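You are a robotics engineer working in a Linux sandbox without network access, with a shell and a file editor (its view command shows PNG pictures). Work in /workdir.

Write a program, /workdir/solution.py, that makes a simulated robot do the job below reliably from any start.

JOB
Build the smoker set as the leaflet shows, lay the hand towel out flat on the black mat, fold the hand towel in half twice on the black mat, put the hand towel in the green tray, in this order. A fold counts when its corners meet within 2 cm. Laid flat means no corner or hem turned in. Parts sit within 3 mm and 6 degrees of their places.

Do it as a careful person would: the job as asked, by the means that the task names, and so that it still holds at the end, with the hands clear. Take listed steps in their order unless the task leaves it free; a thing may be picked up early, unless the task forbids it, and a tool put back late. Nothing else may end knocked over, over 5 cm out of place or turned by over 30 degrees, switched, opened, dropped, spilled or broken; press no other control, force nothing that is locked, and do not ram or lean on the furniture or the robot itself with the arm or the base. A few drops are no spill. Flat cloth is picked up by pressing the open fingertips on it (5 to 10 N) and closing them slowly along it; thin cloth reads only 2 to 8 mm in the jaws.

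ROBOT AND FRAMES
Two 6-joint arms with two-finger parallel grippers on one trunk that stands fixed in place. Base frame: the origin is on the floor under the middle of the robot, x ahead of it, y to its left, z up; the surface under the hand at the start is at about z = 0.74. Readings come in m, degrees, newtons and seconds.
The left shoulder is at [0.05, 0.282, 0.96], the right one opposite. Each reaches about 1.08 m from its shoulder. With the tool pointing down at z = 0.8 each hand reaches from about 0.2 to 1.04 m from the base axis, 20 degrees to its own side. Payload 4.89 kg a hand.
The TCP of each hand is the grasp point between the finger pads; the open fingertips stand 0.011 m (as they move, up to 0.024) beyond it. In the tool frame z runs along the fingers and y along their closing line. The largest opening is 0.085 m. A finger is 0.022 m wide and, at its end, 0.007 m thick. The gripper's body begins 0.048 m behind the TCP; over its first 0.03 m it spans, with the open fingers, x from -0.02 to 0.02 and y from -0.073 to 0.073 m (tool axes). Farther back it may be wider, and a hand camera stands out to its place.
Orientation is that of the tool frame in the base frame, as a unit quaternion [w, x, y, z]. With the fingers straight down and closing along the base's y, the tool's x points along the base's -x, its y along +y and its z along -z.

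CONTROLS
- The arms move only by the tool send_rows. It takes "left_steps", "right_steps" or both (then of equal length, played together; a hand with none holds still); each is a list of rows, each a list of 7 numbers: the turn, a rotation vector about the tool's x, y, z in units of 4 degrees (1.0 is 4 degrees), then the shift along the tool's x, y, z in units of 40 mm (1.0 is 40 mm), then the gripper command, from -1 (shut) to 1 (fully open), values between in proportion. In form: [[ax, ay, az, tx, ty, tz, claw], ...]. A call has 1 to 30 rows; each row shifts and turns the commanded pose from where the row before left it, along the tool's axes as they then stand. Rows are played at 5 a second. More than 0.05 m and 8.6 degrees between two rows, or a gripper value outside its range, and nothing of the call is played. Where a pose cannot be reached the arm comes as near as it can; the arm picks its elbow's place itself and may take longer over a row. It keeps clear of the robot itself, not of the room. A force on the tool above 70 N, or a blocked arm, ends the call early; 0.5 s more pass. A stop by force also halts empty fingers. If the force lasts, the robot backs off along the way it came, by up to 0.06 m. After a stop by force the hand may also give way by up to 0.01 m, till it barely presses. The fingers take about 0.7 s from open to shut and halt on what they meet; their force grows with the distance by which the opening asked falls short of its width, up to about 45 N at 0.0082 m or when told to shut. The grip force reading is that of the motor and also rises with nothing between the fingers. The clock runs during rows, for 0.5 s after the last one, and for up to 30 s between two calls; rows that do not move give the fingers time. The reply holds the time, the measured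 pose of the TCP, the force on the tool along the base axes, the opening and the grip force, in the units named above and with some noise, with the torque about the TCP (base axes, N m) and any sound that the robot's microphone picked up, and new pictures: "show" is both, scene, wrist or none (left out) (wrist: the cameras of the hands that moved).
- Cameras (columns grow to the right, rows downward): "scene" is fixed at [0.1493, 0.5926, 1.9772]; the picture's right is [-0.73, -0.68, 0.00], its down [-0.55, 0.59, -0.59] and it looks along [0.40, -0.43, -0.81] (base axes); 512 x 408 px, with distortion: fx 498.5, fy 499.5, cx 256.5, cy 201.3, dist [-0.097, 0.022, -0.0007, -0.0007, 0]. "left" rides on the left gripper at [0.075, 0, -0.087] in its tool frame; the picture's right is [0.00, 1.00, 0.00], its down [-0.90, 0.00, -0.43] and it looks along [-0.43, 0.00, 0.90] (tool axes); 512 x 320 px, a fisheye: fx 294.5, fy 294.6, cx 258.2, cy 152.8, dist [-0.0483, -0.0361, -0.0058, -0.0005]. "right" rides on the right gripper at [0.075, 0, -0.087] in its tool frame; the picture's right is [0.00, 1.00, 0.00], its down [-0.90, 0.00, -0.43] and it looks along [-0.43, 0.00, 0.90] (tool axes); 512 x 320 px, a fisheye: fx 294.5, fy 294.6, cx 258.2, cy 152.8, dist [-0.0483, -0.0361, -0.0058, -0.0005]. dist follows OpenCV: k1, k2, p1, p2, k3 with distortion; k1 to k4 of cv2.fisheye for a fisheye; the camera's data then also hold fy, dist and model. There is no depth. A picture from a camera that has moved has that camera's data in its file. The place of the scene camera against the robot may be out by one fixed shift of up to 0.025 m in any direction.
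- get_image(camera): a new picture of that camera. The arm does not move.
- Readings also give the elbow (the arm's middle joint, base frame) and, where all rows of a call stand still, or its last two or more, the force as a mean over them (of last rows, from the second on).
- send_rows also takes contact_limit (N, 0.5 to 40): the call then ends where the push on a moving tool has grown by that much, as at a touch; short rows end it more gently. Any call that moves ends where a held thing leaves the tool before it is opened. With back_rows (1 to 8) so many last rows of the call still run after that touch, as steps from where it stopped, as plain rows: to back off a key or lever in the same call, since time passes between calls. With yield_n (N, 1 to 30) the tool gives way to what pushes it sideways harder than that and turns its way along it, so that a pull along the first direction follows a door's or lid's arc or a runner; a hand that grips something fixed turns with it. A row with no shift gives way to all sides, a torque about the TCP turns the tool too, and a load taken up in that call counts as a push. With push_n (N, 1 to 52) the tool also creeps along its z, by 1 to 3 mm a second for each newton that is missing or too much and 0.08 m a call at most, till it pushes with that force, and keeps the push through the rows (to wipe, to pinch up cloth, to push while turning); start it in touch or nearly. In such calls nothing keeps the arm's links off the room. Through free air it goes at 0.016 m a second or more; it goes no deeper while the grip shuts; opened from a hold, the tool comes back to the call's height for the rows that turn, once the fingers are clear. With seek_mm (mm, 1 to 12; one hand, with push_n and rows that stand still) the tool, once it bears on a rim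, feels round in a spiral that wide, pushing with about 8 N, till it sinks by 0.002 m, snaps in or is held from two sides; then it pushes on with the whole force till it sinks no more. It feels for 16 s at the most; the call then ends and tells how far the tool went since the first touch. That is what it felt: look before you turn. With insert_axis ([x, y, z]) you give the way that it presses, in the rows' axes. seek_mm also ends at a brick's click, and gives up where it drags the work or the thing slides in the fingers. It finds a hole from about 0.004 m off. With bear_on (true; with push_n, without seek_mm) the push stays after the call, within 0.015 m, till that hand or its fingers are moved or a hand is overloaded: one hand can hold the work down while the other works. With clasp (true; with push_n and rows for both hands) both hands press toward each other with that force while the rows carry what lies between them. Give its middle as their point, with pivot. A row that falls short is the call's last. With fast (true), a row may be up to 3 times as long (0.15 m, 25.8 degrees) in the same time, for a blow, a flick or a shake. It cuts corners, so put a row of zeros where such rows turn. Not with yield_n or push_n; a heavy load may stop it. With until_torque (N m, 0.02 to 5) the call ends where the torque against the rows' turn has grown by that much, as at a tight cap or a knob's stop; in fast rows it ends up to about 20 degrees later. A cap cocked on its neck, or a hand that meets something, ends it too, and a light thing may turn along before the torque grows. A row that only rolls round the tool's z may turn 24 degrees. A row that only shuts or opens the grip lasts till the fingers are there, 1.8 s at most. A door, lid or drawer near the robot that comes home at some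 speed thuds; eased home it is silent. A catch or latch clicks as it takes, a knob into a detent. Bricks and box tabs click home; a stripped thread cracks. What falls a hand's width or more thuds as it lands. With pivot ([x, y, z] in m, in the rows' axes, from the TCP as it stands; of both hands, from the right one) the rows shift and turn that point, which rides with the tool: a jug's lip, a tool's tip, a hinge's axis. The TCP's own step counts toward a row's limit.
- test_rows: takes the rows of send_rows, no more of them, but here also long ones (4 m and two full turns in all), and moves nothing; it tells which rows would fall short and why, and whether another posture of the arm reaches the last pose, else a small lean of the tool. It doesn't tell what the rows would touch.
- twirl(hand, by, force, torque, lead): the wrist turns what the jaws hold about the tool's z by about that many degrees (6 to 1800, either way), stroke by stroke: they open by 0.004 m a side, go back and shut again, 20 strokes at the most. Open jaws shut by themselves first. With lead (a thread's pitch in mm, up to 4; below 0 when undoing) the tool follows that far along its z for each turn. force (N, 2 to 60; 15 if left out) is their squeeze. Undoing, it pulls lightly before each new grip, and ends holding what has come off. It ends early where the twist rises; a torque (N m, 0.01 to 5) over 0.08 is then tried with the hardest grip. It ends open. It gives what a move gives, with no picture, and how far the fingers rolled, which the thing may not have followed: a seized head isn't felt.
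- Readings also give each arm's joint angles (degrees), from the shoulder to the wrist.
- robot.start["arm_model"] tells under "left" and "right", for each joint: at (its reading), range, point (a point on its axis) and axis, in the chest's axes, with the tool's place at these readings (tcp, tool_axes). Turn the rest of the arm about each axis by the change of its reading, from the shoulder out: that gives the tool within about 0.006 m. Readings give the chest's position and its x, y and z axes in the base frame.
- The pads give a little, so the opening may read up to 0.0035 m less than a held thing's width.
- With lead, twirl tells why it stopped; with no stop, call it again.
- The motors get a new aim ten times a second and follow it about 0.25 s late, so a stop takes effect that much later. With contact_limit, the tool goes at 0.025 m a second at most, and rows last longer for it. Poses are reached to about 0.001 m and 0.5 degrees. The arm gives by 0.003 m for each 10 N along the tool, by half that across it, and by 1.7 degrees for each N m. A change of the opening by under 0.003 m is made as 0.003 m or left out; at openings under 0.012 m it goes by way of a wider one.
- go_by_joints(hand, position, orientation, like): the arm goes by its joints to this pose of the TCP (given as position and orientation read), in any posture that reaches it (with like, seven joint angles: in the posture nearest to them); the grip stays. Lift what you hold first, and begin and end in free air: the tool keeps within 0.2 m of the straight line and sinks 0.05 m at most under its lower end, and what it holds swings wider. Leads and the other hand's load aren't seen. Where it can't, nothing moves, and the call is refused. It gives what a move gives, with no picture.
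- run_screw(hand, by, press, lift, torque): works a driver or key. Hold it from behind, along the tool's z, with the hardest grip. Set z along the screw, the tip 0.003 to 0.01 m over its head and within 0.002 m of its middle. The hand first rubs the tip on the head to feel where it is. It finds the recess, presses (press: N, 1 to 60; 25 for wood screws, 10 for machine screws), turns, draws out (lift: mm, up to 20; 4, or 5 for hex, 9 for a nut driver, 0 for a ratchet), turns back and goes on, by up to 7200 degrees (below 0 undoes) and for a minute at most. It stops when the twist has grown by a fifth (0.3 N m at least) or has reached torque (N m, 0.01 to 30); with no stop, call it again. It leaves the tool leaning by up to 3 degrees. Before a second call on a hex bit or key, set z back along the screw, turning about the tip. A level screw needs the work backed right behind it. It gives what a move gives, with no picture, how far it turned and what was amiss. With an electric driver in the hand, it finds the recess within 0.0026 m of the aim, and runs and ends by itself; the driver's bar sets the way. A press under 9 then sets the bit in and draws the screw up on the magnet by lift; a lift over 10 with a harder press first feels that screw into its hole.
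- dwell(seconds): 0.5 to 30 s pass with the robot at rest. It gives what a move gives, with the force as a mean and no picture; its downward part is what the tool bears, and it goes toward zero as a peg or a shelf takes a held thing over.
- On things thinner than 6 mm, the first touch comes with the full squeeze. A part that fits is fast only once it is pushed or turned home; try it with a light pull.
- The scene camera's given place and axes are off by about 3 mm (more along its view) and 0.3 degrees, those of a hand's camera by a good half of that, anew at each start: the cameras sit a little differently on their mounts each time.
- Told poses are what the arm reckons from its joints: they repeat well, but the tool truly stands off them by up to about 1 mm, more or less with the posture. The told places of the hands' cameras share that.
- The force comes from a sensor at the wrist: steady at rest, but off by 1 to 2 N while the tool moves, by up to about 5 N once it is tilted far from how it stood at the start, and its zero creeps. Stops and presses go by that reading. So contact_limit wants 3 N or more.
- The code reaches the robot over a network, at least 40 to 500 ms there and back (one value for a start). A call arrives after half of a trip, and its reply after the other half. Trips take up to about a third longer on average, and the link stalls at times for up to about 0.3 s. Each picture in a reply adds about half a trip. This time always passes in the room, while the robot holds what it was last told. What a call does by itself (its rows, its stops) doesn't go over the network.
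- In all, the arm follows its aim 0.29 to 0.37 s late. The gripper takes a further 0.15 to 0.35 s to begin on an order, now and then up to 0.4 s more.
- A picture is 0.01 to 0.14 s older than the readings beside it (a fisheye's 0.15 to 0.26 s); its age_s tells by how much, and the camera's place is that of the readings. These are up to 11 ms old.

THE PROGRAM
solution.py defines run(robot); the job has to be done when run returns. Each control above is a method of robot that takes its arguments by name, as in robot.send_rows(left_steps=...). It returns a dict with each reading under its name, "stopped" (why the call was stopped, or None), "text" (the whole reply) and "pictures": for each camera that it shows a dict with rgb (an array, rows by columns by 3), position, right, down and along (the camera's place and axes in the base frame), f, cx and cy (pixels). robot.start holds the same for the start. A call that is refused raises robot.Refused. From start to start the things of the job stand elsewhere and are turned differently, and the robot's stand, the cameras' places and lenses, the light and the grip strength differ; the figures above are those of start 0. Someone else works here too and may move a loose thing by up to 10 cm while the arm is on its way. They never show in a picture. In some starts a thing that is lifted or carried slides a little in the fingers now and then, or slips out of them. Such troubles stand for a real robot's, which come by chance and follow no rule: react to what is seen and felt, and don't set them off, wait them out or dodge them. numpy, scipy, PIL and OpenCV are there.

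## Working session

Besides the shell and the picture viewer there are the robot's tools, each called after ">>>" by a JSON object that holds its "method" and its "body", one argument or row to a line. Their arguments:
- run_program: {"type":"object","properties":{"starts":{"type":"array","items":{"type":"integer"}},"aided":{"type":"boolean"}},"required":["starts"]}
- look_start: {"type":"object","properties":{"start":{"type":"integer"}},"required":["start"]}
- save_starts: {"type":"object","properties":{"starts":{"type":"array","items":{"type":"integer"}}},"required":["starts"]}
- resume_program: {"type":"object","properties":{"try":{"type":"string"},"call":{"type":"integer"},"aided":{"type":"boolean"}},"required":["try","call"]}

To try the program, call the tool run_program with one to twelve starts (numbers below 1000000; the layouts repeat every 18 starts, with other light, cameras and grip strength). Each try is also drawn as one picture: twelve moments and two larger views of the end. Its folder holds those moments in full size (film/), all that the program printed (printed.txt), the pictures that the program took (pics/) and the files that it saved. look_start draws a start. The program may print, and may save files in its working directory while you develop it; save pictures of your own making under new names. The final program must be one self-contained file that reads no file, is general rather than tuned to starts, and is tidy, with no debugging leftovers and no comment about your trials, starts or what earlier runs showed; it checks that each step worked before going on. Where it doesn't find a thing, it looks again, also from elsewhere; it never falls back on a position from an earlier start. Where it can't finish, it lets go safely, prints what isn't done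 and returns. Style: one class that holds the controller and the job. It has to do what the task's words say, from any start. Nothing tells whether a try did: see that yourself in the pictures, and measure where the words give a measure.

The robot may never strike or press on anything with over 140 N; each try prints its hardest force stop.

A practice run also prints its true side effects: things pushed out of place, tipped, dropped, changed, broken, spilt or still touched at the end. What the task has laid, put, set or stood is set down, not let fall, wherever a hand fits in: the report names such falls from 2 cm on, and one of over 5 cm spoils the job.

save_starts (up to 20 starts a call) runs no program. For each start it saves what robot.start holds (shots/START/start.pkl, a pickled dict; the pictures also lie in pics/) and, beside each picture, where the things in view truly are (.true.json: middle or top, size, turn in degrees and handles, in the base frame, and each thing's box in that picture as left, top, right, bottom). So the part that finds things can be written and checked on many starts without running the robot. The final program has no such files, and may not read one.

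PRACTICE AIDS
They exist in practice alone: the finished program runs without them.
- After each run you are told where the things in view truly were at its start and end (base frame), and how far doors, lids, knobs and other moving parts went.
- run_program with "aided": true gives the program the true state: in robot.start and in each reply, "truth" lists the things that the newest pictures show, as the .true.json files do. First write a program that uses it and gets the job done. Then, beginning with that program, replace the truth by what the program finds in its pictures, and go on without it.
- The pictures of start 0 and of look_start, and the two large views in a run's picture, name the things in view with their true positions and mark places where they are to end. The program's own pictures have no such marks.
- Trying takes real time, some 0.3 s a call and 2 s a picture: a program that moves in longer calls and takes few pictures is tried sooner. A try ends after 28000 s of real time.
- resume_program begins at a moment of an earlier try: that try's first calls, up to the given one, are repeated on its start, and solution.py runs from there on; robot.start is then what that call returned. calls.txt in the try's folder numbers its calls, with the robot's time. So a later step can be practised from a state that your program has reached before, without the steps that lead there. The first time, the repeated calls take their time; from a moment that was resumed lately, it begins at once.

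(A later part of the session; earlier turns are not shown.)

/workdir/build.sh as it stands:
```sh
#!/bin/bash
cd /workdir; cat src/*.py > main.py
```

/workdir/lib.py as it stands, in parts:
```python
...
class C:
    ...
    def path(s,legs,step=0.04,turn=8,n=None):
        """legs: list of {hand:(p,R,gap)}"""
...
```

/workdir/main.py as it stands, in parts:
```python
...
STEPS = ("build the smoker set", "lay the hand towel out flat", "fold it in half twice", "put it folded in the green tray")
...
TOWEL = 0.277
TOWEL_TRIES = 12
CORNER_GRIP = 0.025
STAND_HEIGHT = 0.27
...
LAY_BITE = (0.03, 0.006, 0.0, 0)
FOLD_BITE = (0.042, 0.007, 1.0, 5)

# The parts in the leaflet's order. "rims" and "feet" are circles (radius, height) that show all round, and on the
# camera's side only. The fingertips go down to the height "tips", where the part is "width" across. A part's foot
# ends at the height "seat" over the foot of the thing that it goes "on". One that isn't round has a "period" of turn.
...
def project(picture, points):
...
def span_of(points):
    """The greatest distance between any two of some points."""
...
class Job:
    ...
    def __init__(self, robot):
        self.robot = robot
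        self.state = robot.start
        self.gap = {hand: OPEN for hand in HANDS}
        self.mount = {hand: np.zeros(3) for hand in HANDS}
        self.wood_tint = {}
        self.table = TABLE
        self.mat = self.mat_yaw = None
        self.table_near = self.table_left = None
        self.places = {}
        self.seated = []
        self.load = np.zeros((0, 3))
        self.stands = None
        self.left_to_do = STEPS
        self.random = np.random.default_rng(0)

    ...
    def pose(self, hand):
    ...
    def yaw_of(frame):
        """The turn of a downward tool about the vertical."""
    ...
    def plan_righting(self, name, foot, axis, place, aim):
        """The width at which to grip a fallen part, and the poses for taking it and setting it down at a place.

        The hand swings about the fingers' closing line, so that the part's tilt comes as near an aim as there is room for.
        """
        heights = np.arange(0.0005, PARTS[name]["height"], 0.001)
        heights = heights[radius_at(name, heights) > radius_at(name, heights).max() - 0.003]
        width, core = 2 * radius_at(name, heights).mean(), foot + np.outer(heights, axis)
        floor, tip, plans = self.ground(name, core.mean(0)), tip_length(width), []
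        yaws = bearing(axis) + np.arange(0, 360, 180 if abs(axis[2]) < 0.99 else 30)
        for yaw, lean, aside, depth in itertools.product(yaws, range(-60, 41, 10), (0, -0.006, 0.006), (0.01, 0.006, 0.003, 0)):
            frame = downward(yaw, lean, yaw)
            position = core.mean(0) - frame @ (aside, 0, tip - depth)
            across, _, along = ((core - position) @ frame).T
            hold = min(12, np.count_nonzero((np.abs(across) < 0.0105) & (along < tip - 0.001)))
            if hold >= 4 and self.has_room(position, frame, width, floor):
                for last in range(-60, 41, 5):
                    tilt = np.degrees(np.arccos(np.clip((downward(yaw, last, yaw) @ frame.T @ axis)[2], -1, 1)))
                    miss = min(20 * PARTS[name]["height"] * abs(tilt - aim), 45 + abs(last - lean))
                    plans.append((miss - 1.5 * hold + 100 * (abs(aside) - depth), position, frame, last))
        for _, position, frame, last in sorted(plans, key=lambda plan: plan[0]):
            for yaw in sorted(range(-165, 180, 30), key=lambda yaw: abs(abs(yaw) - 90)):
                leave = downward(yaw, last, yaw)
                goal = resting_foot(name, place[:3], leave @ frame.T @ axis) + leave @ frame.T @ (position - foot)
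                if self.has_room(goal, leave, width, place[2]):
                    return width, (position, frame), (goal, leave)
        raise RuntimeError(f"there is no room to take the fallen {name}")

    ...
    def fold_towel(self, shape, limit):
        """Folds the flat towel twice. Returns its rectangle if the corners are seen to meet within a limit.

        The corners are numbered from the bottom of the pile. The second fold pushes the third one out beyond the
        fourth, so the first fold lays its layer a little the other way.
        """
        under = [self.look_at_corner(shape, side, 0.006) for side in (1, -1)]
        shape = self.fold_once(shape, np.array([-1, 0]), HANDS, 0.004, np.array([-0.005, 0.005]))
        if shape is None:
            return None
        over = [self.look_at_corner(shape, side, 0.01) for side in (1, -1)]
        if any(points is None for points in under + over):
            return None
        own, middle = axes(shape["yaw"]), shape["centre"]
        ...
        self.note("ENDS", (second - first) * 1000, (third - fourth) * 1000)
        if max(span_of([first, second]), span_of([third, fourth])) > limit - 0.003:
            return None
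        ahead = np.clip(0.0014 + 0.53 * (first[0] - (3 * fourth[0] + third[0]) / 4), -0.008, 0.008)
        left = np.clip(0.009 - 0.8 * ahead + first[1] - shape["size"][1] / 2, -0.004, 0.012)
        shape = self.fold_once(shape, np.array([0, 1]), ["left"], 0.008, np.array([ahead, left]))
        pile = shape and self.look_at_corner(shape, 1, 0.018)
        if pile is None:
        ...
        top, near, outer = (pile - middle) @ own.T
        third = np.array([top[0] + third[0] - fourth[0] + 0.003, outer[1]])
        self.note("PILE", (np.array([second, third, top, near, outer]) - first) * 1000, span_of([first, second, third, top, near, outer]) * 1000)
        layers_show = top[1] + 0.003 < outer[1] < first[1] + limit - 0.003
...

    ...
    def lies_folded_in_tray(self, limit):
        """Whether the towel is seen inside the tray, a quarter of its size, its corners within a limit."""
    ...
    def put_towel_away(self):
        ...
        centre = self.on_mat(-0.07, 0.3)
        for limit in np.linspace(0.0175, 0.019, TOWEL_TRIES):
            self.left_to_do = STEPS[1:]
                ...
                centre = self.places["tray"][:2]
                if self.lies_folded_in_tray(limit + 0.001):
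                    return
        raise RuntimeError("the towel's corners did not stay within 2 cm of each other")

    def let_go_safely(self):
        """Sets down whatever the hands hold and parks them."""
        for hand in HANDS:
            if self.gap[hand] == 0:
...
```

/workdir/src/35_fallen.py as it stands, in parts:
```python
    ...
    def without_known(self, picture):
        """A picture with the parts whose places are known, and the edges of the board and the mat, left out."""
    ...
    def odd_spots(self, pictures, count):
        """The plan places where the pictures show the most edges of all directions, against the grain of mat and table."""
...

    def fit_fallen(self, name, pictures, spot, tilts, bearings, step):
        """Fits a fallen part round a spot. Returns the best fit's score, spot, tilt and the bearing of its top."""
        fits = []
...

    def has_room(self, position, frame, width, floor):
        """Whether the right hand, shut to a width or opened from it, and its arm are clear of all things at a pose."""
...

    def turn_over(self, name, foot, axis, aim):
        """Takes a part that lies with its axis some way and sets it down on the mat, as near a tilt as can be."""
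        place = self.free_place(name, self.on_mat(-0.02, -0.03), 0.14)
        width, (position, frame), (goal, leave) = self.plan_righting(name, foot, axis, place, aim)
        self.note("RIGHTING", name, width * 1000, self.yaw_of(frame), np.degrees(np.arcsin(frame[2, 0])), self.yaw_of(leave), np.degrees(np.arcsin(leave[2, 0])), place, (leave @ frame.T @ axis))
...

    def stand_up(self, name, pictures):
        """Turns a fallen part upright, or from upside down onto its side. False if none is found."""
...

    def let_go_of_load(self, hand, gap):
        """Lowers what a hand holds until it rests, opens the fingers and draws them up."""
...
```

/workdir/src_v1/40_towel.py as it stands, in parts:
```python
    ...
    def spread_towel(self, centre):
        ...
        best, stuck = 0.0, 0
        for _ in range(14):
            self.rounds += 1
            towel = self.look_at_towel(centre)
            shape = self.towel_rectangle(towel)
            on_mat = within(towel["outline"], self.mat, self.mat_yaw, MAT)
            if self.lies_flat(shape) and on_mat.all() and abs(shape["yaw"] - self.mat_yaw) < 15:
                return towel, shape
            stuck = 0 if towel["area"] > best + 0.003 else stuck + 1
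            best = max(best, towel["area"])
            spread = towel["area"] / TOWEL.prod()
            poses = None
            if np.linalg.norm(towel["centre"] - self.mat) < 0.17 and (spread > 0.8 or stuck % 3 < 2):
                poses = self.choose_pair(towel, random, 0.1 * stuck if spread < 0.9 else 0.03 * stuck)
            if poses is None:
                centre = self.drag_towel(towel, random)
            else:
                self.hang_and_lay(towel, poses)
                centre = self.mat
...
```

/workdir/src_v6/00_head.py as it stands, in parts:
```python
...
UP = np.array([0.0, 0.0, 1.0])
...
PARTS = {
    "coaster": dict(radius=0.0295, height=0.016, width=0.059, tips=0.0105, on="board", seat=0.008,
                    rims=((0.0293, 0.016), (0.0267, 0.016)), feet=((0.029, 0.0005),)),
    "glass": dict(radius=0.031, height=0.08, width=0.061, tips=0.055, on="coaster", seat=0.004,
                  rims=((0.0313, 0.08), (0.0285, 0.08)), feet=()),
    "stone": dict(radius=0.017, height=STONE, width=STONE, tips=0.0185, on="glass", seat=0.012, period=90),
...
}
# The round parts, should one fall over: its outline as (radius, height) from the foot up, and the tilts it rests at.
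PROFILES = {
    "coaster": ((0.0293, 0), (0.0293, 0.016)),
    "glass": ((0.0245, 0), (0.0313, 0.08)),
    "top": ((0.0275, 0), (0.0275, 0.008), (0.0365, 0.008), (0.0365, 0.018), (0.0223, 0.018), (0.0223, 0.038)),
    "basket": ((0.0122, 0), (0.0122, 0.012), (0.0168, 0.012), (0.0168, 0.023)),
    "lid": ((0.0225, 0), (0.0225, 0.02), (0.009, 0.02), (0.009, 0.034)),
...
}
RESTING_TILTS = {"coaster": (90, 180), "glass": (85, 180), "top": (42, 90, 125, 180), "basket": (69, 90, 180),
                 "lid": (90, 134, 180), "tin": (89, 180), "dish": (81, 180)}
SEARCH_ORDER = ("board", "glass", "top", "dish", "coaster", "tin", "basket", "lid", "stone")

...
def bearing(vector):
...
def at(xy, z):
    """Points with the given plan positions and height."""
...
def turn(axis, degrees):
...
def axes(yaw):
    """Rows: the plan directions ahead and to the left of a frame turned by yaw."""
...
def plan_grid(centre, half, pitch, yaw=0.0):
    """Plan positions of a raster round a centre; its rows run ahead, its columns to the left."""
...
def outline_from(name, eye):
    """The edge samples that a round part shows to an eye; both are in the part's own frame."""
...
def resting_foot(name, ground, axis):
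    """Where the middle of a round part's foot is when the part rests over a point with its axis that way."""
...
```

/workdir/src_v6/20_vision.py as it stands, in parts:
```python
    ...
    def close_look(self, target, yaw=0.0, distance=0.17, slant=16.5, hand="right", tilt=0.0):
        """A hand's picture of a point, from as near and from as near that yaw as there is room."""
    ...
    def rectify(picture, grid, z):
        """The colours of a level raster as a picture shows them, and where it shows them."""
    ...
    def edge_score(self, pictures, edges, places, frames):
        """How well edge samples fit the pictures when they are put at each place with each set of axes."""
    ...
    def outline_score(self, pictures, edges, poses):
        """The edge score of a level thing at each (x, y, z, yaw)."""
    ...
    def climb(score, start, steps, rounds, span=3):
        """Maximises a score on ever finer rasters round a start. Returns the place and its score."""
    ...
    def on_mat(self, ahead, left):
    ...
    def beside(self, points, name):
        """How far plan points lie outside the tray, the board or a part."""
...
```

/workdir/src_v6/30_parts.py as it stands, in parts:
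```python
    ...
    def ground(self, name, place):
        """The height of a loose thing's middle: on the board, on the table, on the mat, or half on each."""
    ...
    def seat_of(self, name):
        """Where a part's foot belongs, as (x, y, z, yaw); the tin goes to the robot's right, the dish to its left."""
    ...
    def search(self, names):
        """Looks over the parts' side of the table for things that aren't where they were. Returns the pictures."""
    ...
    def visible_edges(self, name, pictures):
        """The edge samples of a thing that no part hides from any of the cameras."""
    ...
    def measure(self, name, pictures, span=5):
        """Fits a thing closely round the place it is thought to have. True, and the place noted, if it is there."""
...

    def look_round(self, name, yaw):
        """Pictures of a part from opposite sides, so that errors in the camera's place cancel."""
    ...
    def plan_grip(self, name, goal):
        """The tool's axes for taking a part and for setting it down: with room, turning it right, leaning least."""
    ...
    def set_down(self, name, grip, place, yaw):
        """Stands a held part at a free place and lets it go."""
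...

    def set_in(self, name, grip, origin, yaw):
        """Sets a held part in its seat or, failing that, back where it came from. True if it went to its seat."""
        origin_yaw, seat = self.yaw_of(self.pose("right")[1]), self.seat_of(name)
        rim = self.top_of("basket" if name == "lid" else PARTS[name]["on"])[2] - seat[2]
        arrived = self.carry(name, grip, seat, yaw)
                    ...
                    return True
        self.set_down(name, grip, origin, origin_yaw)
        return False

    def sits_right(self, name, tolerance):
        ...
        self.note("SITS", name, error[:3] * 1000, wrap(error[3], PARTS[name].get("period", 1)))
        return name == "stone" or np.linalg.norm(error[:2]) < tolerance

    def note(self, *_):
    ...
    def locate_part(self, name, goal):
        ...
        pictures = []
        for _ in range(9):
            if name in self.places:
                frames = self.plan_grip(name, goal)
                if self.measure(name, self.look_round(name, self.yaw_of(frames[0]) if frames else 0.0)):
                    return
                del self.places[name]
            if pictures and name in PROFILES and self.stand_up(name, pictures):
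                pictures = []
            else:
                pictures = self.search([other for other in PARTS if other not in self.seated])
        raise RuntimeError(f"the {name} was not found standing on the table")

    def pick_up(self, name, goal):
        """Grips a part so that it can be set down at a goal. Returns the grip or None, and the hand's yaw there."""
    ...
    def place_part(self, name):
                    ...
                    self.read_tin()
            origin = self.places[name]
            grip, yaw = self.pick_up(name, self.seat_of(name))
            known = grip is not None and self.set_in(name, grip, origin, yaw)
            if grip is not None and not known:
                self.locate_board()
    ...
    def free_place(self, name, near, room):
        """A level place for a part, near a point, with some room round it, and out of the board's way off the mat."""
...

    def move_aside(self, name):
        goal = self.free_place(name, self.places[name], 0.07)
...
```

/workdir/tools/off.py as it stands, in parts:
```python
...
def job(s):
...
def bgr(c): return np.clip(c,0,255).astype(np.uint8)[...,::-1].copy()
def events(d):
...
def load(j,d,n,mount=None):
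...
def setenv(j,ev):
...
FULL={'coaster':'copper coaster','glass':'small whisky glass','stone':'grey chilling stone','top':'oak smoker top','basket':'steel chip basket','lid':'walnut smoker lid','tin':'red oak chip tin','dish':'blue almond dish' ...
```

```bash
cd /workdir; rm -rf src_v7; cp -r src src_v7; python3 - <<'EOF'
import re
def sub(path, old, new):
    s=open(path).read(); assert s.count(old)==1, (path, old, s.count(old)); open(path,'w').write(s.replace(old,new))
H,V,P,F,T=['src/'+n for n in('00_head.py','20_vision.py','30_parts.py','35_fallen.py','40_towel.py')]

sub(H,'''# The round parts, should one fall over: its outline as (radius, height) from the foot up, and the tilts it rests at.
''','''# The round parts, should one fall over: its outline as (radius, height) from the foot up, and the tilts at which it
# lies on a level top. Any of them may also stand, or lean on the board.
''')
sub(H,'''SEARCH_ORDER =''','''LEANING_TILTS = (0, 18, 38)
SEARCH_ORDER =''')

sub(P,'''    def look_round(self, name, yaw):''','''    def stands_level(self, name, pictures):
        """Whether pictures from two sides agree that a measured part is upright; the dark lid shows weaker edges."""
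        score = self.outline_score(pictures, self.visible_edges(name, pictures), self.places[name][None])[0]
        return name == "stone" or score > (0.29 if name == "lid" else 0.4)

    def look_round(self, name, yaw):''')
sub(P,'''    def set_in(self, name, grip, origin, yaw):
        """Sets a held part in its seat or, failing that, back where it came from. True if it went to its seat."""
        origin_yaw, seat = self.yaw_of(self.pose("right")[1]), self.seat_of(name)
''','''    def set_in(self, name, grip, yaw):
        """Sets a held part in its seat or, failing that, down on the mat. True if it went to its seat."""
        seat = self.seat_of(name)
''')
sub(P,'''        self.set_down(name, grip, origin, origin_yaw)
''','''        self.set_down(name, grip, self.open_place(name), yaw)
''')
sub(P,'''        return name == "stone" or np.linalg.norm(error[:2]) < tolerance
''','''        return name == "stone" or self.stands_level(name, pictures) and np.linalg.norm(error[:2]) < tolerance
''')
sub(P,'''        for _ in range(9):
            if name in self.places:
                frames = self.plan_grip(name, goal)
                if self.measure(name, self.look_round(name, self.yaw_of(frames[0]) if frames else 0.0)):
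                    return
                del self.places[name]
            if pictures and name in PROFILES and self.stand_up(name, pictures):
                pictures = []
            else:
                pictures = self.search([other for other in PARTS if other not in self.seated])
''','''        for _ in range(14):
            if name in self.places:
                frames = self.plan_grip(name, goal)
                close = self.look_round(name, self.yaw_of(frames[0]) if frames else 0.0)
                if self.measure(name, close) and self.stands_level(name, close):
                    return
                del self.places[name]
            foot, axis = self.find_fallen(name, pictures) if pictures and name in PROFILES else (None, None)
            if foot is None:
                pictures = self.search([other for other in PARTS if other not in self.seated])
            elif axis[2] > 0.993:
                self.places[name] = np.array([*foot, 0.0])
                return
            else:
                self.turn_over(name, foot, axis)
                pictures = []
''')
sub(P,'''            origin = self.places[name]
            grip, yaw = self.pick_up(name, self.seat_of(name))
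            known = grip is not None and self.set_in(name, grip, origin, yaw)
''','''            grip, yaw = self.pick_up(name, self.seat_of(name))
            known = grip is not None and self.set_in(name, grip, yaw)
''')
sub(P,'''    def move_aside(self, name):''','''    def open_place(self, name):
        """A place about the middle of the mat where the hand can get at a part from all sides."""
        return self.free_place(name, self.on_mat(-0.02, -0.03), 0.14)

    def move_aside(self, name):''')

s=open(F).read()
a=s.index('    def fit_fallen('); b=s.index('    def has_room(')
s=s[:a]+'''    def fit_fallen(self, name, pictures, spot, bearings, step):
        """Tries the ways in which a part may rest round a spot. Returns the best one's score, middle and axes."""
        fits = []
        for tilt, toward in itertools.product(LEANING_TILTS + RESTING_TILTS[name], bearings):
            if tilt % 180 == 0 and toward != bearings[0]:
                continue
            frame = turn(UP, toward) @ turn([0, 1, 0], tilt)
            foot = resting_foot(name, at(spot, self.ground(name, spot)), frame[:, 2])
            views = [([picture], outline_from(name, (picture["position"] - foot) @ frame)) for picture in pictures]
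            foot, score = self.climb(lambda feet: np.mean([self.edge_score(*view, feet, frame) for view in views], 0),
                                     foot, (step, step, 0), 2, 6)
            fits.append((score, foot + PARTS[name]["height"] / 2 * frame[:, 2], frame))
        return max(fits, key=lambda fit: fit[0])

    def refine_fallen(self, name, pictures, middle, frame):
        """Fits a fallen part freely from a first guess. Returns the score, the middle of its foot and its axis."""
        half = PARTS[name]["height"] / 2

        def placed(values):
            frames = frame @ Rotation.from_rotvec(at(np.radians(values[..., 3:]), 0)).as_matrix()
            return values[..., :3] - half * frames[..., 2], frames

        for size in (3, 3, 2, 1):
            views = [([picture], outline_from(name, (picture["position"] - middle) @ frame + half * UP)) for picture in pictures]
            best, score = self.climb(lambda values: np.mean([self.edge_score(*view, *placed(values)) for view in views], 0),
                                     [*middle, 0, 0], size * np.array([4e-4, 4e-4, 5e-4, 1.2, 1.2]), 1, 2)
            middle, frame = best[:3], placed(best)[1]
        return score, middle - half * frame[:, 2], frame[:, 2]

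    def find_fallen(self, name, pictures):
        """Finds a part that may lean, lie on its side or upside down. Returns the middle of its foot and its axis."""
        pictures, fits = [self.without_known(picture) for picture in pictures], []
        for rank, spot in enumerate(self.odd_spots(pictures, 16)):
            point = at(spot, self.table)
            seeing = [picture for picture in pictures if self.rectify(picture, plan_grid(spot, 0.02, 0.004), self.table)[1].mean() > 0.5]
            seeing.sort(key=lambda picture: np.linalg.norm(picture["position"] - point))
            if seeing:
                score, middle, _ = self.fit_fallen(name, seeing[:3], spot, range(0, 360, 20), PARTS[name]["radius"] / 8)
                fits.append((score - 0.01 * rank, middle[:2]))
        self.note("FALLEN?", name, [(fit[0], *fit[1]) for fit in sorted(fits, key=lambda fit: -fit[0])[:4]])
        for _, spot in sorted(fits, key=lambda fit: -fit[0])[:5]:
            close = [self.without_known(self.close_look(at(spot, self.table + 0.03), yaw, 0.19)) for yaw in (-110, 0, 110)]
            score, foot, axis = self.refine_fallen(name, close, *self.fit_fallen(name, close, spot, range(0, 360, 12), 0.002)[1:])
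            self.note("FALLEN", name, score, foot * 1000, np.degrees(np.arccos(axis[2])), bearing(axis))
            if score > 0.27:
                return foot, axis
        return None, None

'''+s[b:]
a=s.index('    def stand_up('); b=s.index('    def let_go_of_load(')
s=s[:a]+s[b:]
open(F,'w').write(s)
sub(F,'''    def turn_over(self, name, foot, axis, aim):
        """Takes a part that lies with its axis some way and sets it down on the mat, as near a tilt as can be."""
        place = self.free_place(name, self.on_mat(-0.02, -0.03), 0.14)
''','''    def turn_over(self, name, foot, axis):
        """Takes a fallen part and sets it down on the mat: upright or, if it was upside down, on its side."""
        place, aim = self.open_place(name), 90 if axis[2] < -0.9 else 0
''')
EOF
./build.sh
cat > tools/tfall3.py <<'EOF'
import sys,time
sys.path.insert(0,'/workdir/tools')
from off import *
from multiprocessing import Pool
def one(a):
    d,k=a; e=events(d)[k]; j=job(0); setenv(j,e); name=e['name']; t=e['truth'][FULL[name]]
    pics=[j.without_known(load(j,d,n)) for n in e['pics']]; c=np.array(t['centre'][:2]); old=e['fit']; t0=time.process_time()
    s1,m,fr=j.fit_fallen(name,pics,old[1],range(0,360,12),0.002); t1=time.process_time()
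    sc,foot,ax=j.refine_fallen(name,pics,m,fr); mid=foot+ax*PARTS[name]['height']/2
    rest=resting_foot(name,at(mid,j.ground(name,mid)),ax)
    return f"{d[-2:]} {name} true tilt {t['tilt']} d0 {np.linalg.norm(old[1]-c)*1000:.0f} | {s1:.2f} t{np.degrees(np.arccos(fr[2,2])):.0f} | {sc:.2f} d{np.linalg.norm(mid[:2]-c)*1000:.0f} dz{(foot-rest)[2]*1000:.1f} t{np.degrees(np.arccos(ax[2])):.0f} cpu {t1-t0:.0f}+{time.process_time()-t1:.0f}"
if __name__=='__main__':
    todo=[]
    for d in sorted(glob.glob('/workdir/runs/014_*')):
        ev=events(d); seen=set()
        for k,e in enumerate(ev):
            if e['tag']=='fallen':
                t=e['truth'][FULL[e['name']]]; key=(e['name'],tuple(t['centre']),tuple(np.round(e['fit'][1]/0.04)))
                if key not in seen: seen.add(key); todo.append((d,k))
    with Pool(2) as p:
        for r in p.imap(one,todo): print(r,flush=True)
EOF
cd tools; time OMP_NUM_THREADS=1 OPENBLAS_NUM_THREADS=1 python3 tfall3.py
```

```text
72 basket true tilt 68 d0 480 | 0.10 t38 | 0.13 d463 dz-6.2 t43 cpu 1+0
73 basket true tilt 68 d0 262 | 0.11 t18 | 0.16 d259 dz-4.7 t16 cpu 1+0
75 basket true tilt 68 d0 348 | 0.27 t18 | 0.30 d350 dz-8.2 t28 cpu 1+0
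75 basket true tilt 68 d0 1 | 0.28 t69 | 0.29 d2 dz-0.6 t68 cpu 1+1
75 tin true tilt 89 d0 2 | 0.38 t89 | 0.43 d2 dz1.0 t89 cpu 1+1
75 tin true tilt 180 d0 2 | 0.46 t180 | 0.50 d1 dz1.4 t178 cpu 1+1
75 tin true tilt 89 d0 1 | 0.45 t89 | 0.53 d1 dz0.0 t91 cpu 1+1
75 dish true tilt 80 d0 2 | 0.43 t81 | 0.53 d2 dz-0.5 t81 cpu 1+1
76 basket true tilt 69 d0 2 | 0.30 t69 | 0.31 d1 dz-0.6 t70 cpu 1+0
76 glass true tilt 85 d0 183 | 0.10 t85 | 0.10 d181 dz0.5 t85 cpu 1+1
76 glass true tilt 85 d0 339 | 0.06 t38 | 0.06 d353 dz-2.2 t35 cpu 1+1
76 glass true tilt 85 d0 148 | 0.06 t18 | 0.06 d146 dz0.3 t19 cpu 1+1
76 glass true tilt 85 d0 178 | 0.09 t38 | 0.21 d198 dz1.3 t49 cpu 1+1
76 glass true tilt 85 d0 418 | 0.11 t18 | 0.12 d407 dz-2.7 t13 cpu 1+1
76 glass true tilt 85 d0 180 | 0.08 t180 | 0.08 d176 dz-7.3 t177 cpu 2+1
76 glass true tilt 85 d0 235 | 0.08 t180 | 0.08 d240 dz-2.5 t175 cpu 2+1
77 basket true tilt 46 d0 4 | 0.35 t18 | 0.36 d3 dz-2.6 t15 cpu 1+0
77 basket true tilt 46 d0 188 | 0.18 t90 | 0.27 d189 dz-0.4 t95 cpu 1+1
77 basket true tilt 46 d0 399 | 0.07 t18 | 0.08 d390 dz-0.9 t21 cpu 1+0
77 glass true tilt 85 d0 217 | 0.08 t180 | 0.08 d223 dz-8.2 t176 cpu 2+1
77 glass true tilt 85 d0 1 | 0.18 t85 | 0.32 d1 dz-0.5 t85 cpu 1+1
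77 top true tilt 180 d0 1 | 0.47 t180 | 0.48 d1 dz-1.2 t178 cpu 4+1
79 basket true tilt 0 d0 5 | 0.64 t0 | 0.69 d1 dz2.2 t1 cpu 1+0
79 lid true tilt 90 d0 1 | 0.30 t90 | 0.35 d1 dz0.1 t89 cpu 2+1
79 lid true tilt 135 d0 2 | 0.46 t134 | 0.49 d2 dz-2.3 t130 cpu 2+1
79 glass true tilt 85 d0 329 | 0.14 t85 | 0.15 d341 dz-1.9 t87 cpu 2+1
79 glass true tilt 85 d0 1 | 0.31 t85 | 0.45 d1 dz-1.7 t86 cpu 2+1
80 basket true tilt 68 d0 480 | 0.12 t38 | 0.15 d468 dz4.2 t34 cpu 1+0
80 basket true tilt 68 d0 1 | 0.30 t0 | 0.34 d2 dz-4.6 t3 cpu 1+0
80 coaster true tilt 90 d0 530 | 0.17 t90 | 0.31 d527 dz-6.8 t97 cpu 1+1
80 coaster true tilt 90 d0 2 | 0.38 t90 | 0.51 d2 dz-1.0 t90 cpu 1+1
81 basket true tilt 68 d0 355 | 0.09 t18 | 0.10 d373 dz-4.9 t40 cpu 1+0
84 basket true tilt 0 d0 493 | 0.12 t18 | 0.14 d480 dz-2.3 t29 cpu 1+0
86 basket true tilt 68 d0 359 | 0.16 t18 | 0.17 d358 dz-0.3 t11 cpu 1+0
86 basket true tilt 68 d0 364 | 0.28 t90 | 0.28 d357 dz-3.9 t86 cpu 1+0
86 basket true tilt 68 d0 363 | 0.09 t18 | 0.10 d352 dz-0.9 t21 cpu 1+0
87 basket true tilt 68 d0 191 | 0.15 t90 | 0.25 d202 dz6.7 t83 cpu 1+1
87 basket true tilt 68 d0 246 | 0.19 t18 | 0.23 d228 dz-4.3 t8 cpu 1+0
87 basket true tilt 68 d0 1 | 0.32 t18 | 0.34 d3 dz-1.2 t13 cpu 1+0
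87 basket true tilt 180 d0 1 | 0.44 t180 | 0.45 d1 dz1.7 t179 cpu 1+1
87 glass true tilt 85 d0 80 | 0.17 t85 | 0.17 d78 dz2.0 t85 cpu 1+1
87 glass true tilt 85 d0 97 | 0.11 t38 | 0.13 d100 dz-5.5 t38 cpu 2+1
87 glass true tilt 85 d0 0 | 0.26 t85 | 0.43 d0 dz-0.3 t84 cpu 1+1
87 glass true tilt 85 d0 434 | 0.17 t85 | 0.17 d447 dz-4.0 t79 cpu 2+1
87 glass true tilt 85 d0 118 | 0.07 t180 | 0.07 d116 dz-3.0 t176 cpu 1+1
87 glass true tilt 85 d0 280 | 0.17 t85 | 0.18 d282 dz2.7 t84 cpu 2+1
87 glass true tilt 85 d0 494 | 0.06 t0 | 0.07 d487 dz-3.0 t0 cpu 1+1
87 glass true tilt 85 d0 408 | 0.19 t85 | 0.20 d399 dz-2.2 t86 cpu 1+1
88 basket true tilt 68 d0 2 | 0.29 t69 | 0.33 d2 dz-0.5 t69 cpu 1+0
88 glass true tilt 85 d0 630 | 0.14 t85 | 0.15 d629 dz-6.6 t91 cpu 1+1
88 glass true tilt 85 d0 2 | 0.38 t85 | 0.55 d2 dz0.0 t85 cpu 1+1
real	0m52.670s
user	1m42.140s
sys	0m1.262s
```

```bash
cd /workdir/tools; cat > vfall.py <<'EOF'
import sys
sys.path.insert(0,'/workdir/tools')
from off import *
rows=[]
for d,want in (('80',68),('87',68),('77',46),('88',68)):
    d='/workdir/runs/014_start'+d
    for e in events(d):
        if e['tag']!='fallen' or e['name']!='basket': continue
        t=e['truth'][FULL['basket']]; c=np.array(t['centre'][:2])
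        if t['tilt']!=want or np.linalg.norm(e['fit'][1]-c)>0.01: continue
        j=job(0); setenv(j,e); pics=[load(j,d,n) for n in e['pics']]
        _,spot,tilt,tw=e['fit']; frame=turn(UP,tw)@turn([0,1,0],tilt); foot=resting_foot('basket',at(spot,j.ground('basket',spot)),frame[:,2])
        row=[]
        for p in pics:
            u,v=project(p,at(c,0.755)).astype(int); im=cv2.resize(bgr(np.asarray(p['rgb']))[v-45:v+45,u-45:u+45],None,fx=2.4,fy=2.4,interpolation=cv2.INTER_CUBIC); row.append(im.copy())
            for q in project(p,foot+outline_from('basket',(p['position']-foot)@frame)[:,0]@frame.T): cv2.circle(im,tuple(((q-[u-45,v-45]+.5)*2.4).astype(int)),1,(0,0,255),-1)
            row.append(im)
        rows.append(np.hstack(row)); print(d,e['fit'],t['yaw']); break
cv2.imwrite('/workdir/view/a.png',np.vstack(rows))
EOF
python3 vfall.py
```

```text
/workdir/runs/014_start80 (np.float64(0.3097081679917975), array([0.58561706, 0.04847575]), 69, 75) -9.0
/workdir/runs/014_start87 (np.float64(0.3023285579680571), array([ 0.67788125, -0.00550625]), 69, 78) 12.0
/workdir/runs/014_start77 (np.float64(0.1716009302660472), array([0.63406875, 0.047     ]), 69, 60) 176.0
/workdir/runs/014_start88 (np.float64(0.32735679098926784), array([0.58475304, 0.41309001]), 69, 246) -112.0
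```

View /workdir/view/a.png

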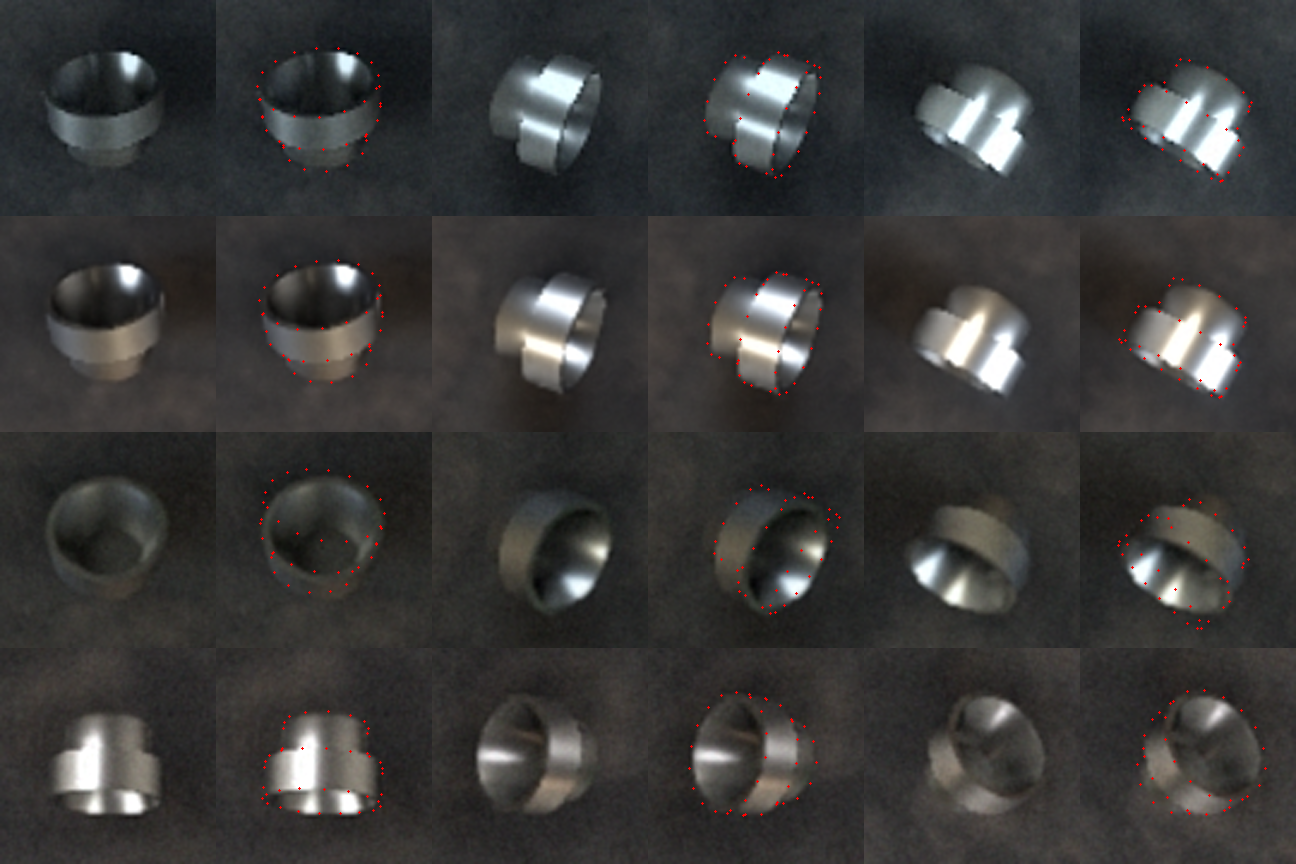

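```bash
cd /workdir/tools; cat > fitprof.py <<'EOF'
import sys
sys.path.insert(0,'/workdir/tools')
from off import *
cases=[]
for d in sorted(glob.glob('/workdir/runs/014_*')):
    seen=set()
    for e in events(d):
        if e['tag']!='fallen' or e['name']!='basket': continue
        t=e['truth'][FULL['basket']]; c=np.array(t['centre'][:2])
        if t['tilt'] not in(68,69) or np.linalg.norm(e['fit'][1]-c)>0.01 or tuple(c) in seen: continue
        seen.add(tuple(c)); j=job(0); setenv(j,e); pics=[load(j,d,n) for n in e['pics']]
        _,spot,tilt,tw=e['fit']; frame=turn(UP,tw)@turn([0,1,0],tilt); foot=resting_foot('basket',at(spot,j.ground('basket',spot)),frame[:,2])
        cases.append((j,pics,foot+0.0115*frame[:,2],frame))
print(len(cases))
def total(p):
    r1,r2,z1,z0,z2=p
    PROFILES['basket']=((r1,z0),(r1,z1),(r2,z1),(r2,z2))
    return [j.refine_fallen('basket',pics,m,f)[0] for j,pics,m,f in cases]
p=np.array([0.0122,0.0168,0.012,0.0,0.023]); best=np.mean(total(p)); print(best)
for st in (0.0008,0.0004):
  for k in range(5):
    for sg in (-1,1):
        while True:
            q=p.copy(); q[k]+=sg*st; v=np.mean(total(q))
            if v>best+0.002: p,best=q,v
            else: break
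    print(np.round(p*1000,1),round(best,3),flush=True)
print(np.round(total(p),2))
EOF
time OMP_NUM_THREADS=1 python3 fitprof.py
```

```text
5
0.3141761110914557
[11.4 16.8 12.   0.  23. ] 0.316
[11.4 15.2 12.   0.  23. ] 0.348
[11.4 15.2 11.2  0.  23. ] 0.364
[11.4 15.2 11.2  0.  23. ] 0.364
[11.4 15.2 11.2  0.  23. ] 0.364
[11.  15.2 11.2  0.  23. ] 0.366
[11.  15.2 11.2  0.  23. ] 0.366
[11.  15.2 11.2  0.  23. ] 0.366
[11.  15.2 11.2  0.  23. ] 0.366
[11.  15.2 11.2  0.  23. ] 0.366
[0.29 0.34 0.4  0.39 0.41]
real	0m57.779s
user	0m55.116s
sys	0m4.814s
```

```bash
cd /workdir; cat > tools/sub.py <<'EOF'
def sub(path, old, new):
    s=open(path).read(); assert s.count(old)==1, (path, old, s.count(old)); open(path,'w').write(s.replace(old,new))
H,M,V,P,F,T=['/workdir/src/'+n for n in('00_head.py','10_motion.py','20_vision.py','30_parts.py','35_fallen.py','40_towel.py')]
EOF
cd tools; python3 - <<'EOF'
from sub import *
sub(H,'''((0.0122, 0), (0.0122, 0.012), (0.0168, 0.012), (0.0168, 0.023))''','''((0.0115, 0), (0.0115, 0.0112), (0.0157, 0.0112), (0.0157, 0.023))''')
sub(H,'''"basket": (69, 90, 180)''','''"basket": (46, 69, 90, 180)''')
sub(H,'LEANING_TILTS = (0, 18, 38)','LEANING_TILTS = (16, 34)')
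sub(F,'''        """Tries the ways in which a part may rest round a spot. Returns the best one's score, middle and axes."""
        fits = []
        for tilt, toward in itertools.product(LEANING_TILTS + RESTING_TILTS[name], bearings):
''','''        """Tries the ways in which a part may rest round a spot. Returns the best one's score, middle and axes."""
        fits, by_board = [], "board" in self.places and self.beside(spot, "board") < PARTS[name]["radius"] + 0.01
        for tilt, toward in itertools.product((0, *RESTING_TILTS[name], *LEANING_TILTS * bool(by_board)), bearings):
''')
sub(F,'''            fits.append((score, foot + PARTS[name]["height"] / 2 * frame[:, 2], frame))
''','''            fits.append((score - 0.05 * (tilt < 40), foot + PARTS[name]["height"] / 2 * frame[:, 2], frame))
''')
sub(F,'''        for _, spot in sorted(fits, key=lambda fit: -fit[0])[:5]:
            close''','''        best = (0.26, None, None)
        for _, spot in sorted(fits, key=lambda fit: -fit[0])[:5]:
            close''')
sub(F,'''            score, foot, axis = self.refine_fallen(name, close, *self.fit_fallen(name, close, spot, range(0, 360, 12), 0.002)[1:])
            self.note("FALLEN", name, score, foot * 1000, np.degrees(np.arccos(axis[2])), bearing(axis))
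            if score > 0.27:
                return foot, axis
        return None, None
''','''            _, middle, frame = self.fit_fallen(name, close, spot, range(0, 360, 12), 0.002)
            best = max(best, self.refine_fallen(name, close, middle, frame), key=lambda fit: fit[0])
            if best[0] > 0.33:
                break
        return best[1:]
''')
EOF
cd ..; ./build.sh; cd tools; OMP_NUM_THREADS=1 OPENBLAS_NUM_THREADS=1 python3 tfall3.py | grep basket
```

```text
72 basket true tilt 68 d0 480 | 0.08 t46 | 0.11 d472 dz0.7 t53 cpu 1+0
73 basket true tilt 68 d0 262 | 0.10 t180 | 0.11 d256 dz-5.2 t169 cpu 1+1
75 basket true tilt 68 d0 348 | 0.25 t46 | 0.29 d349 dz-1.5 t42 cpu 1+0
75 basket true tilt 68 d0 1 | 0.30 t69 | 0.31 d2 dz-0.5 t69 cpu 1+0
76 basket true tilt 69 d0 2 | 0.32 t69 | 0.36 d1 dz1.5 t69 cpu 1+0
77 basket true tilt 46 d0 4 | 0.36 t46 | 0.40 d0 dz1.5 t45 cpu 1+0
77 basket true tilt 46 d0 188 | 0.18 t90 | 0.26 d174 dz-1.4 t86 cpu 1+0
77 basket true tilt 46 d0 399 | 0.06 t46 | 0.07 d394 dz-1.8 t36 cpu 1+0
79 basket true tilt 0 d0 5 | 0.52 t0 | 0.67 d1 dz2.7 t7 cpu 1+0
80 basket true tilt 68 d0 480 | 0.08 t69 | 0.38 d472 dz1.0 t77 cpu 1+0
80 basket true tilt 68 d0 1 | 0.32 t69 | 0.38 d1 dz0.9 t68 cpu 1+0
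81 basket true tilt 68 d0 355 | 0.07 t46 | 0.08 d369 dz-2.5 t41 cpu 1+0
84 basket true tilt 0 d0 493 | 0.11 t46 | 0.14 d479 dz1.5 t45 cpu 1+0
86 basket true tilt 68 d0 359 | 0.14 t46 | 0.20 d356 dz-0.0 t25 cpu 1+0
86 basket true tilt 68 d0 364 | 0.28 t90 | 0.30 d369 dz-5.9 t86 cpu 1+0
86 basket true tilt 68 d0 363 | 0.07 t46 | 0.11 d350 dz-6.5 t46 cpu 1+0
87 basket true tilt 68 d0 191 | 0.14 t90 | 0.24 d200 dz3.1 t83 cpu 1+0
87 basket true tilt 68 d0 246 | 0.18 t46 | 0.23 d229 dz-7.9 t29 cpu 1+0
87 basket true tilt 68 d0 1 | 0.29 t69 | 0.38 d2 dz1.4 t68 cpu 1+0
87 basket true tilt 180 d0 1 | 0.37 t180 | 0.38 d1 dz2.4 t178 cpu 1+0
88 basket true tilt 68 d0 2 | 0.33 t69 | 0.40 d2 dz1.7 t67 cpu 1+0
```

```bash
cd /workdir/tools; python3 - <<'EOF'
from sub import *
sub(F,'best = (0.26, None, None)','best = (0.24, None, None)')
sub(F,'''            _, middle, frame = self.fit_fallen(name, close, spot, range(0, 360, 12), 0.002)
            best = max(best, self.refine_fallen(name, close, middle, frame), key=lambda fit: fit[0])
            if best[0] > 0.33:
''','''            rough, middle, frame = self.fit_fallen(name, close, spot, range(0, 360, 12), 0.002)
            fine, foot, axis = self.refine_fallen(name, close, middle, frame)
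            best = max(best, ((rough + fine) / 2, foot, axis), key=lambda fit: fit[0])
            if best[0] > 0.3:
''')
sub(P,'axis[2] > 0.993','axis[2] > 0.987')
EOF
cd ..; ./build.sh; cd tools; cat > t116.py <<'EOF'
import sys
sys.path.insert(0,'/workdir/tools')
from off import *
d='/workdir/runs/015_start116'; j=job(0); e=[x for x in events(d) if x['tag']=='survey'][0]; setenv(j,e)
r=pickle.load(open(d+'/p025.pkl','rb')); j.places=r['places']; j.places.pop('coaster',None)
pics=[load(j,d,n) for n in (21,22,23,24,25)]
montage_=np.hstack([bgr(np.asarray(p['rgb'])) for p in pics[:3]]); cv2.imwrite('/workdir/view/a.png',montage_)
wk=[j.without_known(p) for p in pics]
sp=j.odd_spots(wk,6); print(np.round(sp,3))
for spot in sp[:3]:
    s,m,f=j.fit_fallen('coaster',wk[:3],spot,range(0,360,20),PARTS['coaster']['radius']/8)
    s,m,f=j.fit_fallen('coaster',wk[:3],m[:2],range(0,360,12),0.002); s2,foot,ax=j.refine_fallen('coaster',wk[:3],m,f)
    print(round(s,2),round(s2,2),np.round(foot,4),np.degrees(np.arccos(ax[2])).round(),bearing(ax).round(),j.beside(foot,'board').round(4))
    if s2>0.3:
        place=j.open_place('coaster'); w,(p,fr),(g,l)=j.plan_righting('coaster',foot,ax,place,0); print(w,p.round(4),j.yaw_of(fr),np.degrees(np.arcsin(fr[2,0])),g.round(4),np.degrees(np.arcsin(l[2,0])),l@fr.T@ax)
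EOF
python3 t116.py
```

```text
[[ 0.678 -0.052]
 [ 0.712 -0.042]
 [ 0.716  0.04 ]
 [ 0.628 -0.034]
 [ 0.643 -0.23 ]
 [ 0.643 -0.194]]
0.05 0.06 [ 0.6851 -0.0859  0.773 ] 91.0 143.0 0.01
0.08 0.09 [ 0.7275 -0.0242  0.7713] 83.0 90.0 0.0666
0.09 0.1 [0.7292 0.0651 0.7683] 76.0 -123.0 0.1551
```

View /workdir/view/a.png

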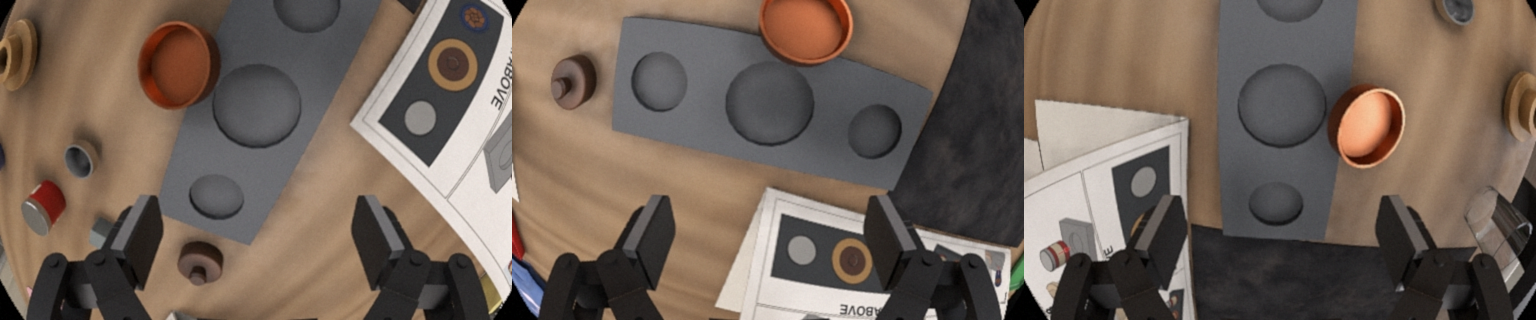

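```bash
cd /workdir/tools; sed -i 's/sp\[:3\]/sp[4:6]/' t116.py; python3 t116.py
```

```text
[[ 0.678 -0.052]
 [ 0.712 -0.042]
 [ 0.716  0.04 ]
 [ 0.628 -0.034]
 [ 0.643 -0.23 ]
 [ 0.643 -0.194]]
0.52 0.62 [ 0.6498 -0.2101  0.7502] 19.0 -172.0 0.014
0.0586 [ 0.6427 -0.211   0.7703] 7.560846629835509 -19.99999999998 [0.5819 0.0517 0.7641] 0.0 [-0.00654121 -0.02441214  0.99968058]
0.52 0.61 [ 0.6503 -0.2113  0.7478] 21.0 180.0 0.0135
0.0586 [ 0.6534 -0.2113  0.7716] -5.400467738936506e-10 39.99999999995999 [0.5848 0.0409 0.7638] 59.99999999993999 [-0.00361368  0.01348643  0.99990252]
```

```bash
cd /workdir/tools; python3 - <<'EOF'
from sub import *
sub(F,'''plans.append((miss - 1.5 * hold + 100 * (abs(aside) - depth), position, frame, last))''','''awkward = 0.04 * (abs(lean) + abs(last)) + 100 * (abs(aside) - depth)
                    plans.append((miss + awkward - 1.5 * hold, position, frame, last))''')
sub(H,'''TOWEL_TRIES = 12
''','''FOLD_TOLERANCE = 0.02
''')
sub(H,'''FOLD_BITE = (0.042, 0.007, 1.0, 5)
''','''FOLD_BITE = (0.042, 0.007, 1.0, 5)
# How far apart the corners may be seen, try by try; the last tries settle for a worse fold and report it.
FOLD_LIMITS = (*np.linspace(0.018, 0.0195, 14), 0.023, 0.03)
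''')
sub(H,'''        self.left_to_do = STEPS
''','''        self.landings = [[np.array([-0.008, 0.005])], [np.zeros(2)]]
        self.left_to_do = STEPS
''')
sub(T,'''        fourth, so the first fold lays its layer a little the other way.
        """
''','''        fourth, so the first fold lays its layer a little the other way. Each fold notes the landing that would
        have been right, and aims at the mean of those noted.
        """
        aims = [np.mean(landings, 0) for landings in self.landings]
''')
sub(T,'HANDS, 0.004, np.array([-0.005, 0.005]))','HANDS, 0.004, aims[0])')
sub(T,'''        if max(span_of([first, second]), span_of([third, fourth])) > limit - 0.003:
            return None
''','''        miss = (second - first + third - fourth) / 2 - [-0.0015, 0.005]
        self.landings[0].append(aims[0] - np.clip(miss, -0.012, 0.012))
        if max(span_of([first, second]), span_of([third, fourth])) > limit - 0.003:
            return None
''')
sub(T,'left = np.clip(0.009 - 0.8','left = np.clip(0.01 - 0.8')
sub(T,'''0.008, np.array([ahead, left]))''','''0.008, aims[1] + [ahead, left])''')
sub(T,'''        third = np.array([top[0] + third[0] - fourth[0] + 0.003, outer[1]])
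''','''        second = first + (second - first) * [0.75, 1]
        third = np.array([top[0] + third[0] - fourth[0] + 0.003, outer[1]])
        miss = (top + third - first - second) / 2
        self.landings[1].append(aims[1] - np.clip(miss, -0.01, 0.01) / [1.45, 0.85])
''')
sub(T,'for limit in np.linspace(0.0175, 0.019, TOWEL_TRIES):','for limit in FOLD_LIMITS:')
sub(T,'''                if self.lies_folded_in_tray(limit + 0.001):
                    return
        raise RuntimeError("the towel's corners did not stay within 2 cm of each other")
''','''                if self.lies_folded_in_tray(limit + 0.001):
                    if limit < FOLD_TOLERANCE:
                        return
                    self.left_to_do = STEPS[2:3]
                    break
        raise RuntimeError("the towel's corners were not seen to stay within 2 cm of each other")
''')
EOF
cd ..; ./build.sh; for d in runs/015_start*; do python3 - $d <<'EOF'
import sys
n=0; out=[]
for l in open(sys.argv[1]+'/log.txt'):
    if l.startswith('TOWEL'): n+=1
    elif l.startswith('FLAT'): out.append(n); n=0
    elif l.startswith(('STEP fold','STEP tray','INTRAY')): n=-1
print(sys.argv[1][-3:],out)
EOF
done
```

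```text
108 [7]
109 [3, 4]
110 []
112 [6]
113 [5]
115 [3]
116 [4]
118 [4, 6, 5, 12, 4, 12, 5, 3, 4, 4]
120 [7]
121 [7]
122 [3, 3, 3, 6, 8, 6, 25, 5, 4, 10, 3, 5]
124 [9, 8, 8, 7, 15]
```

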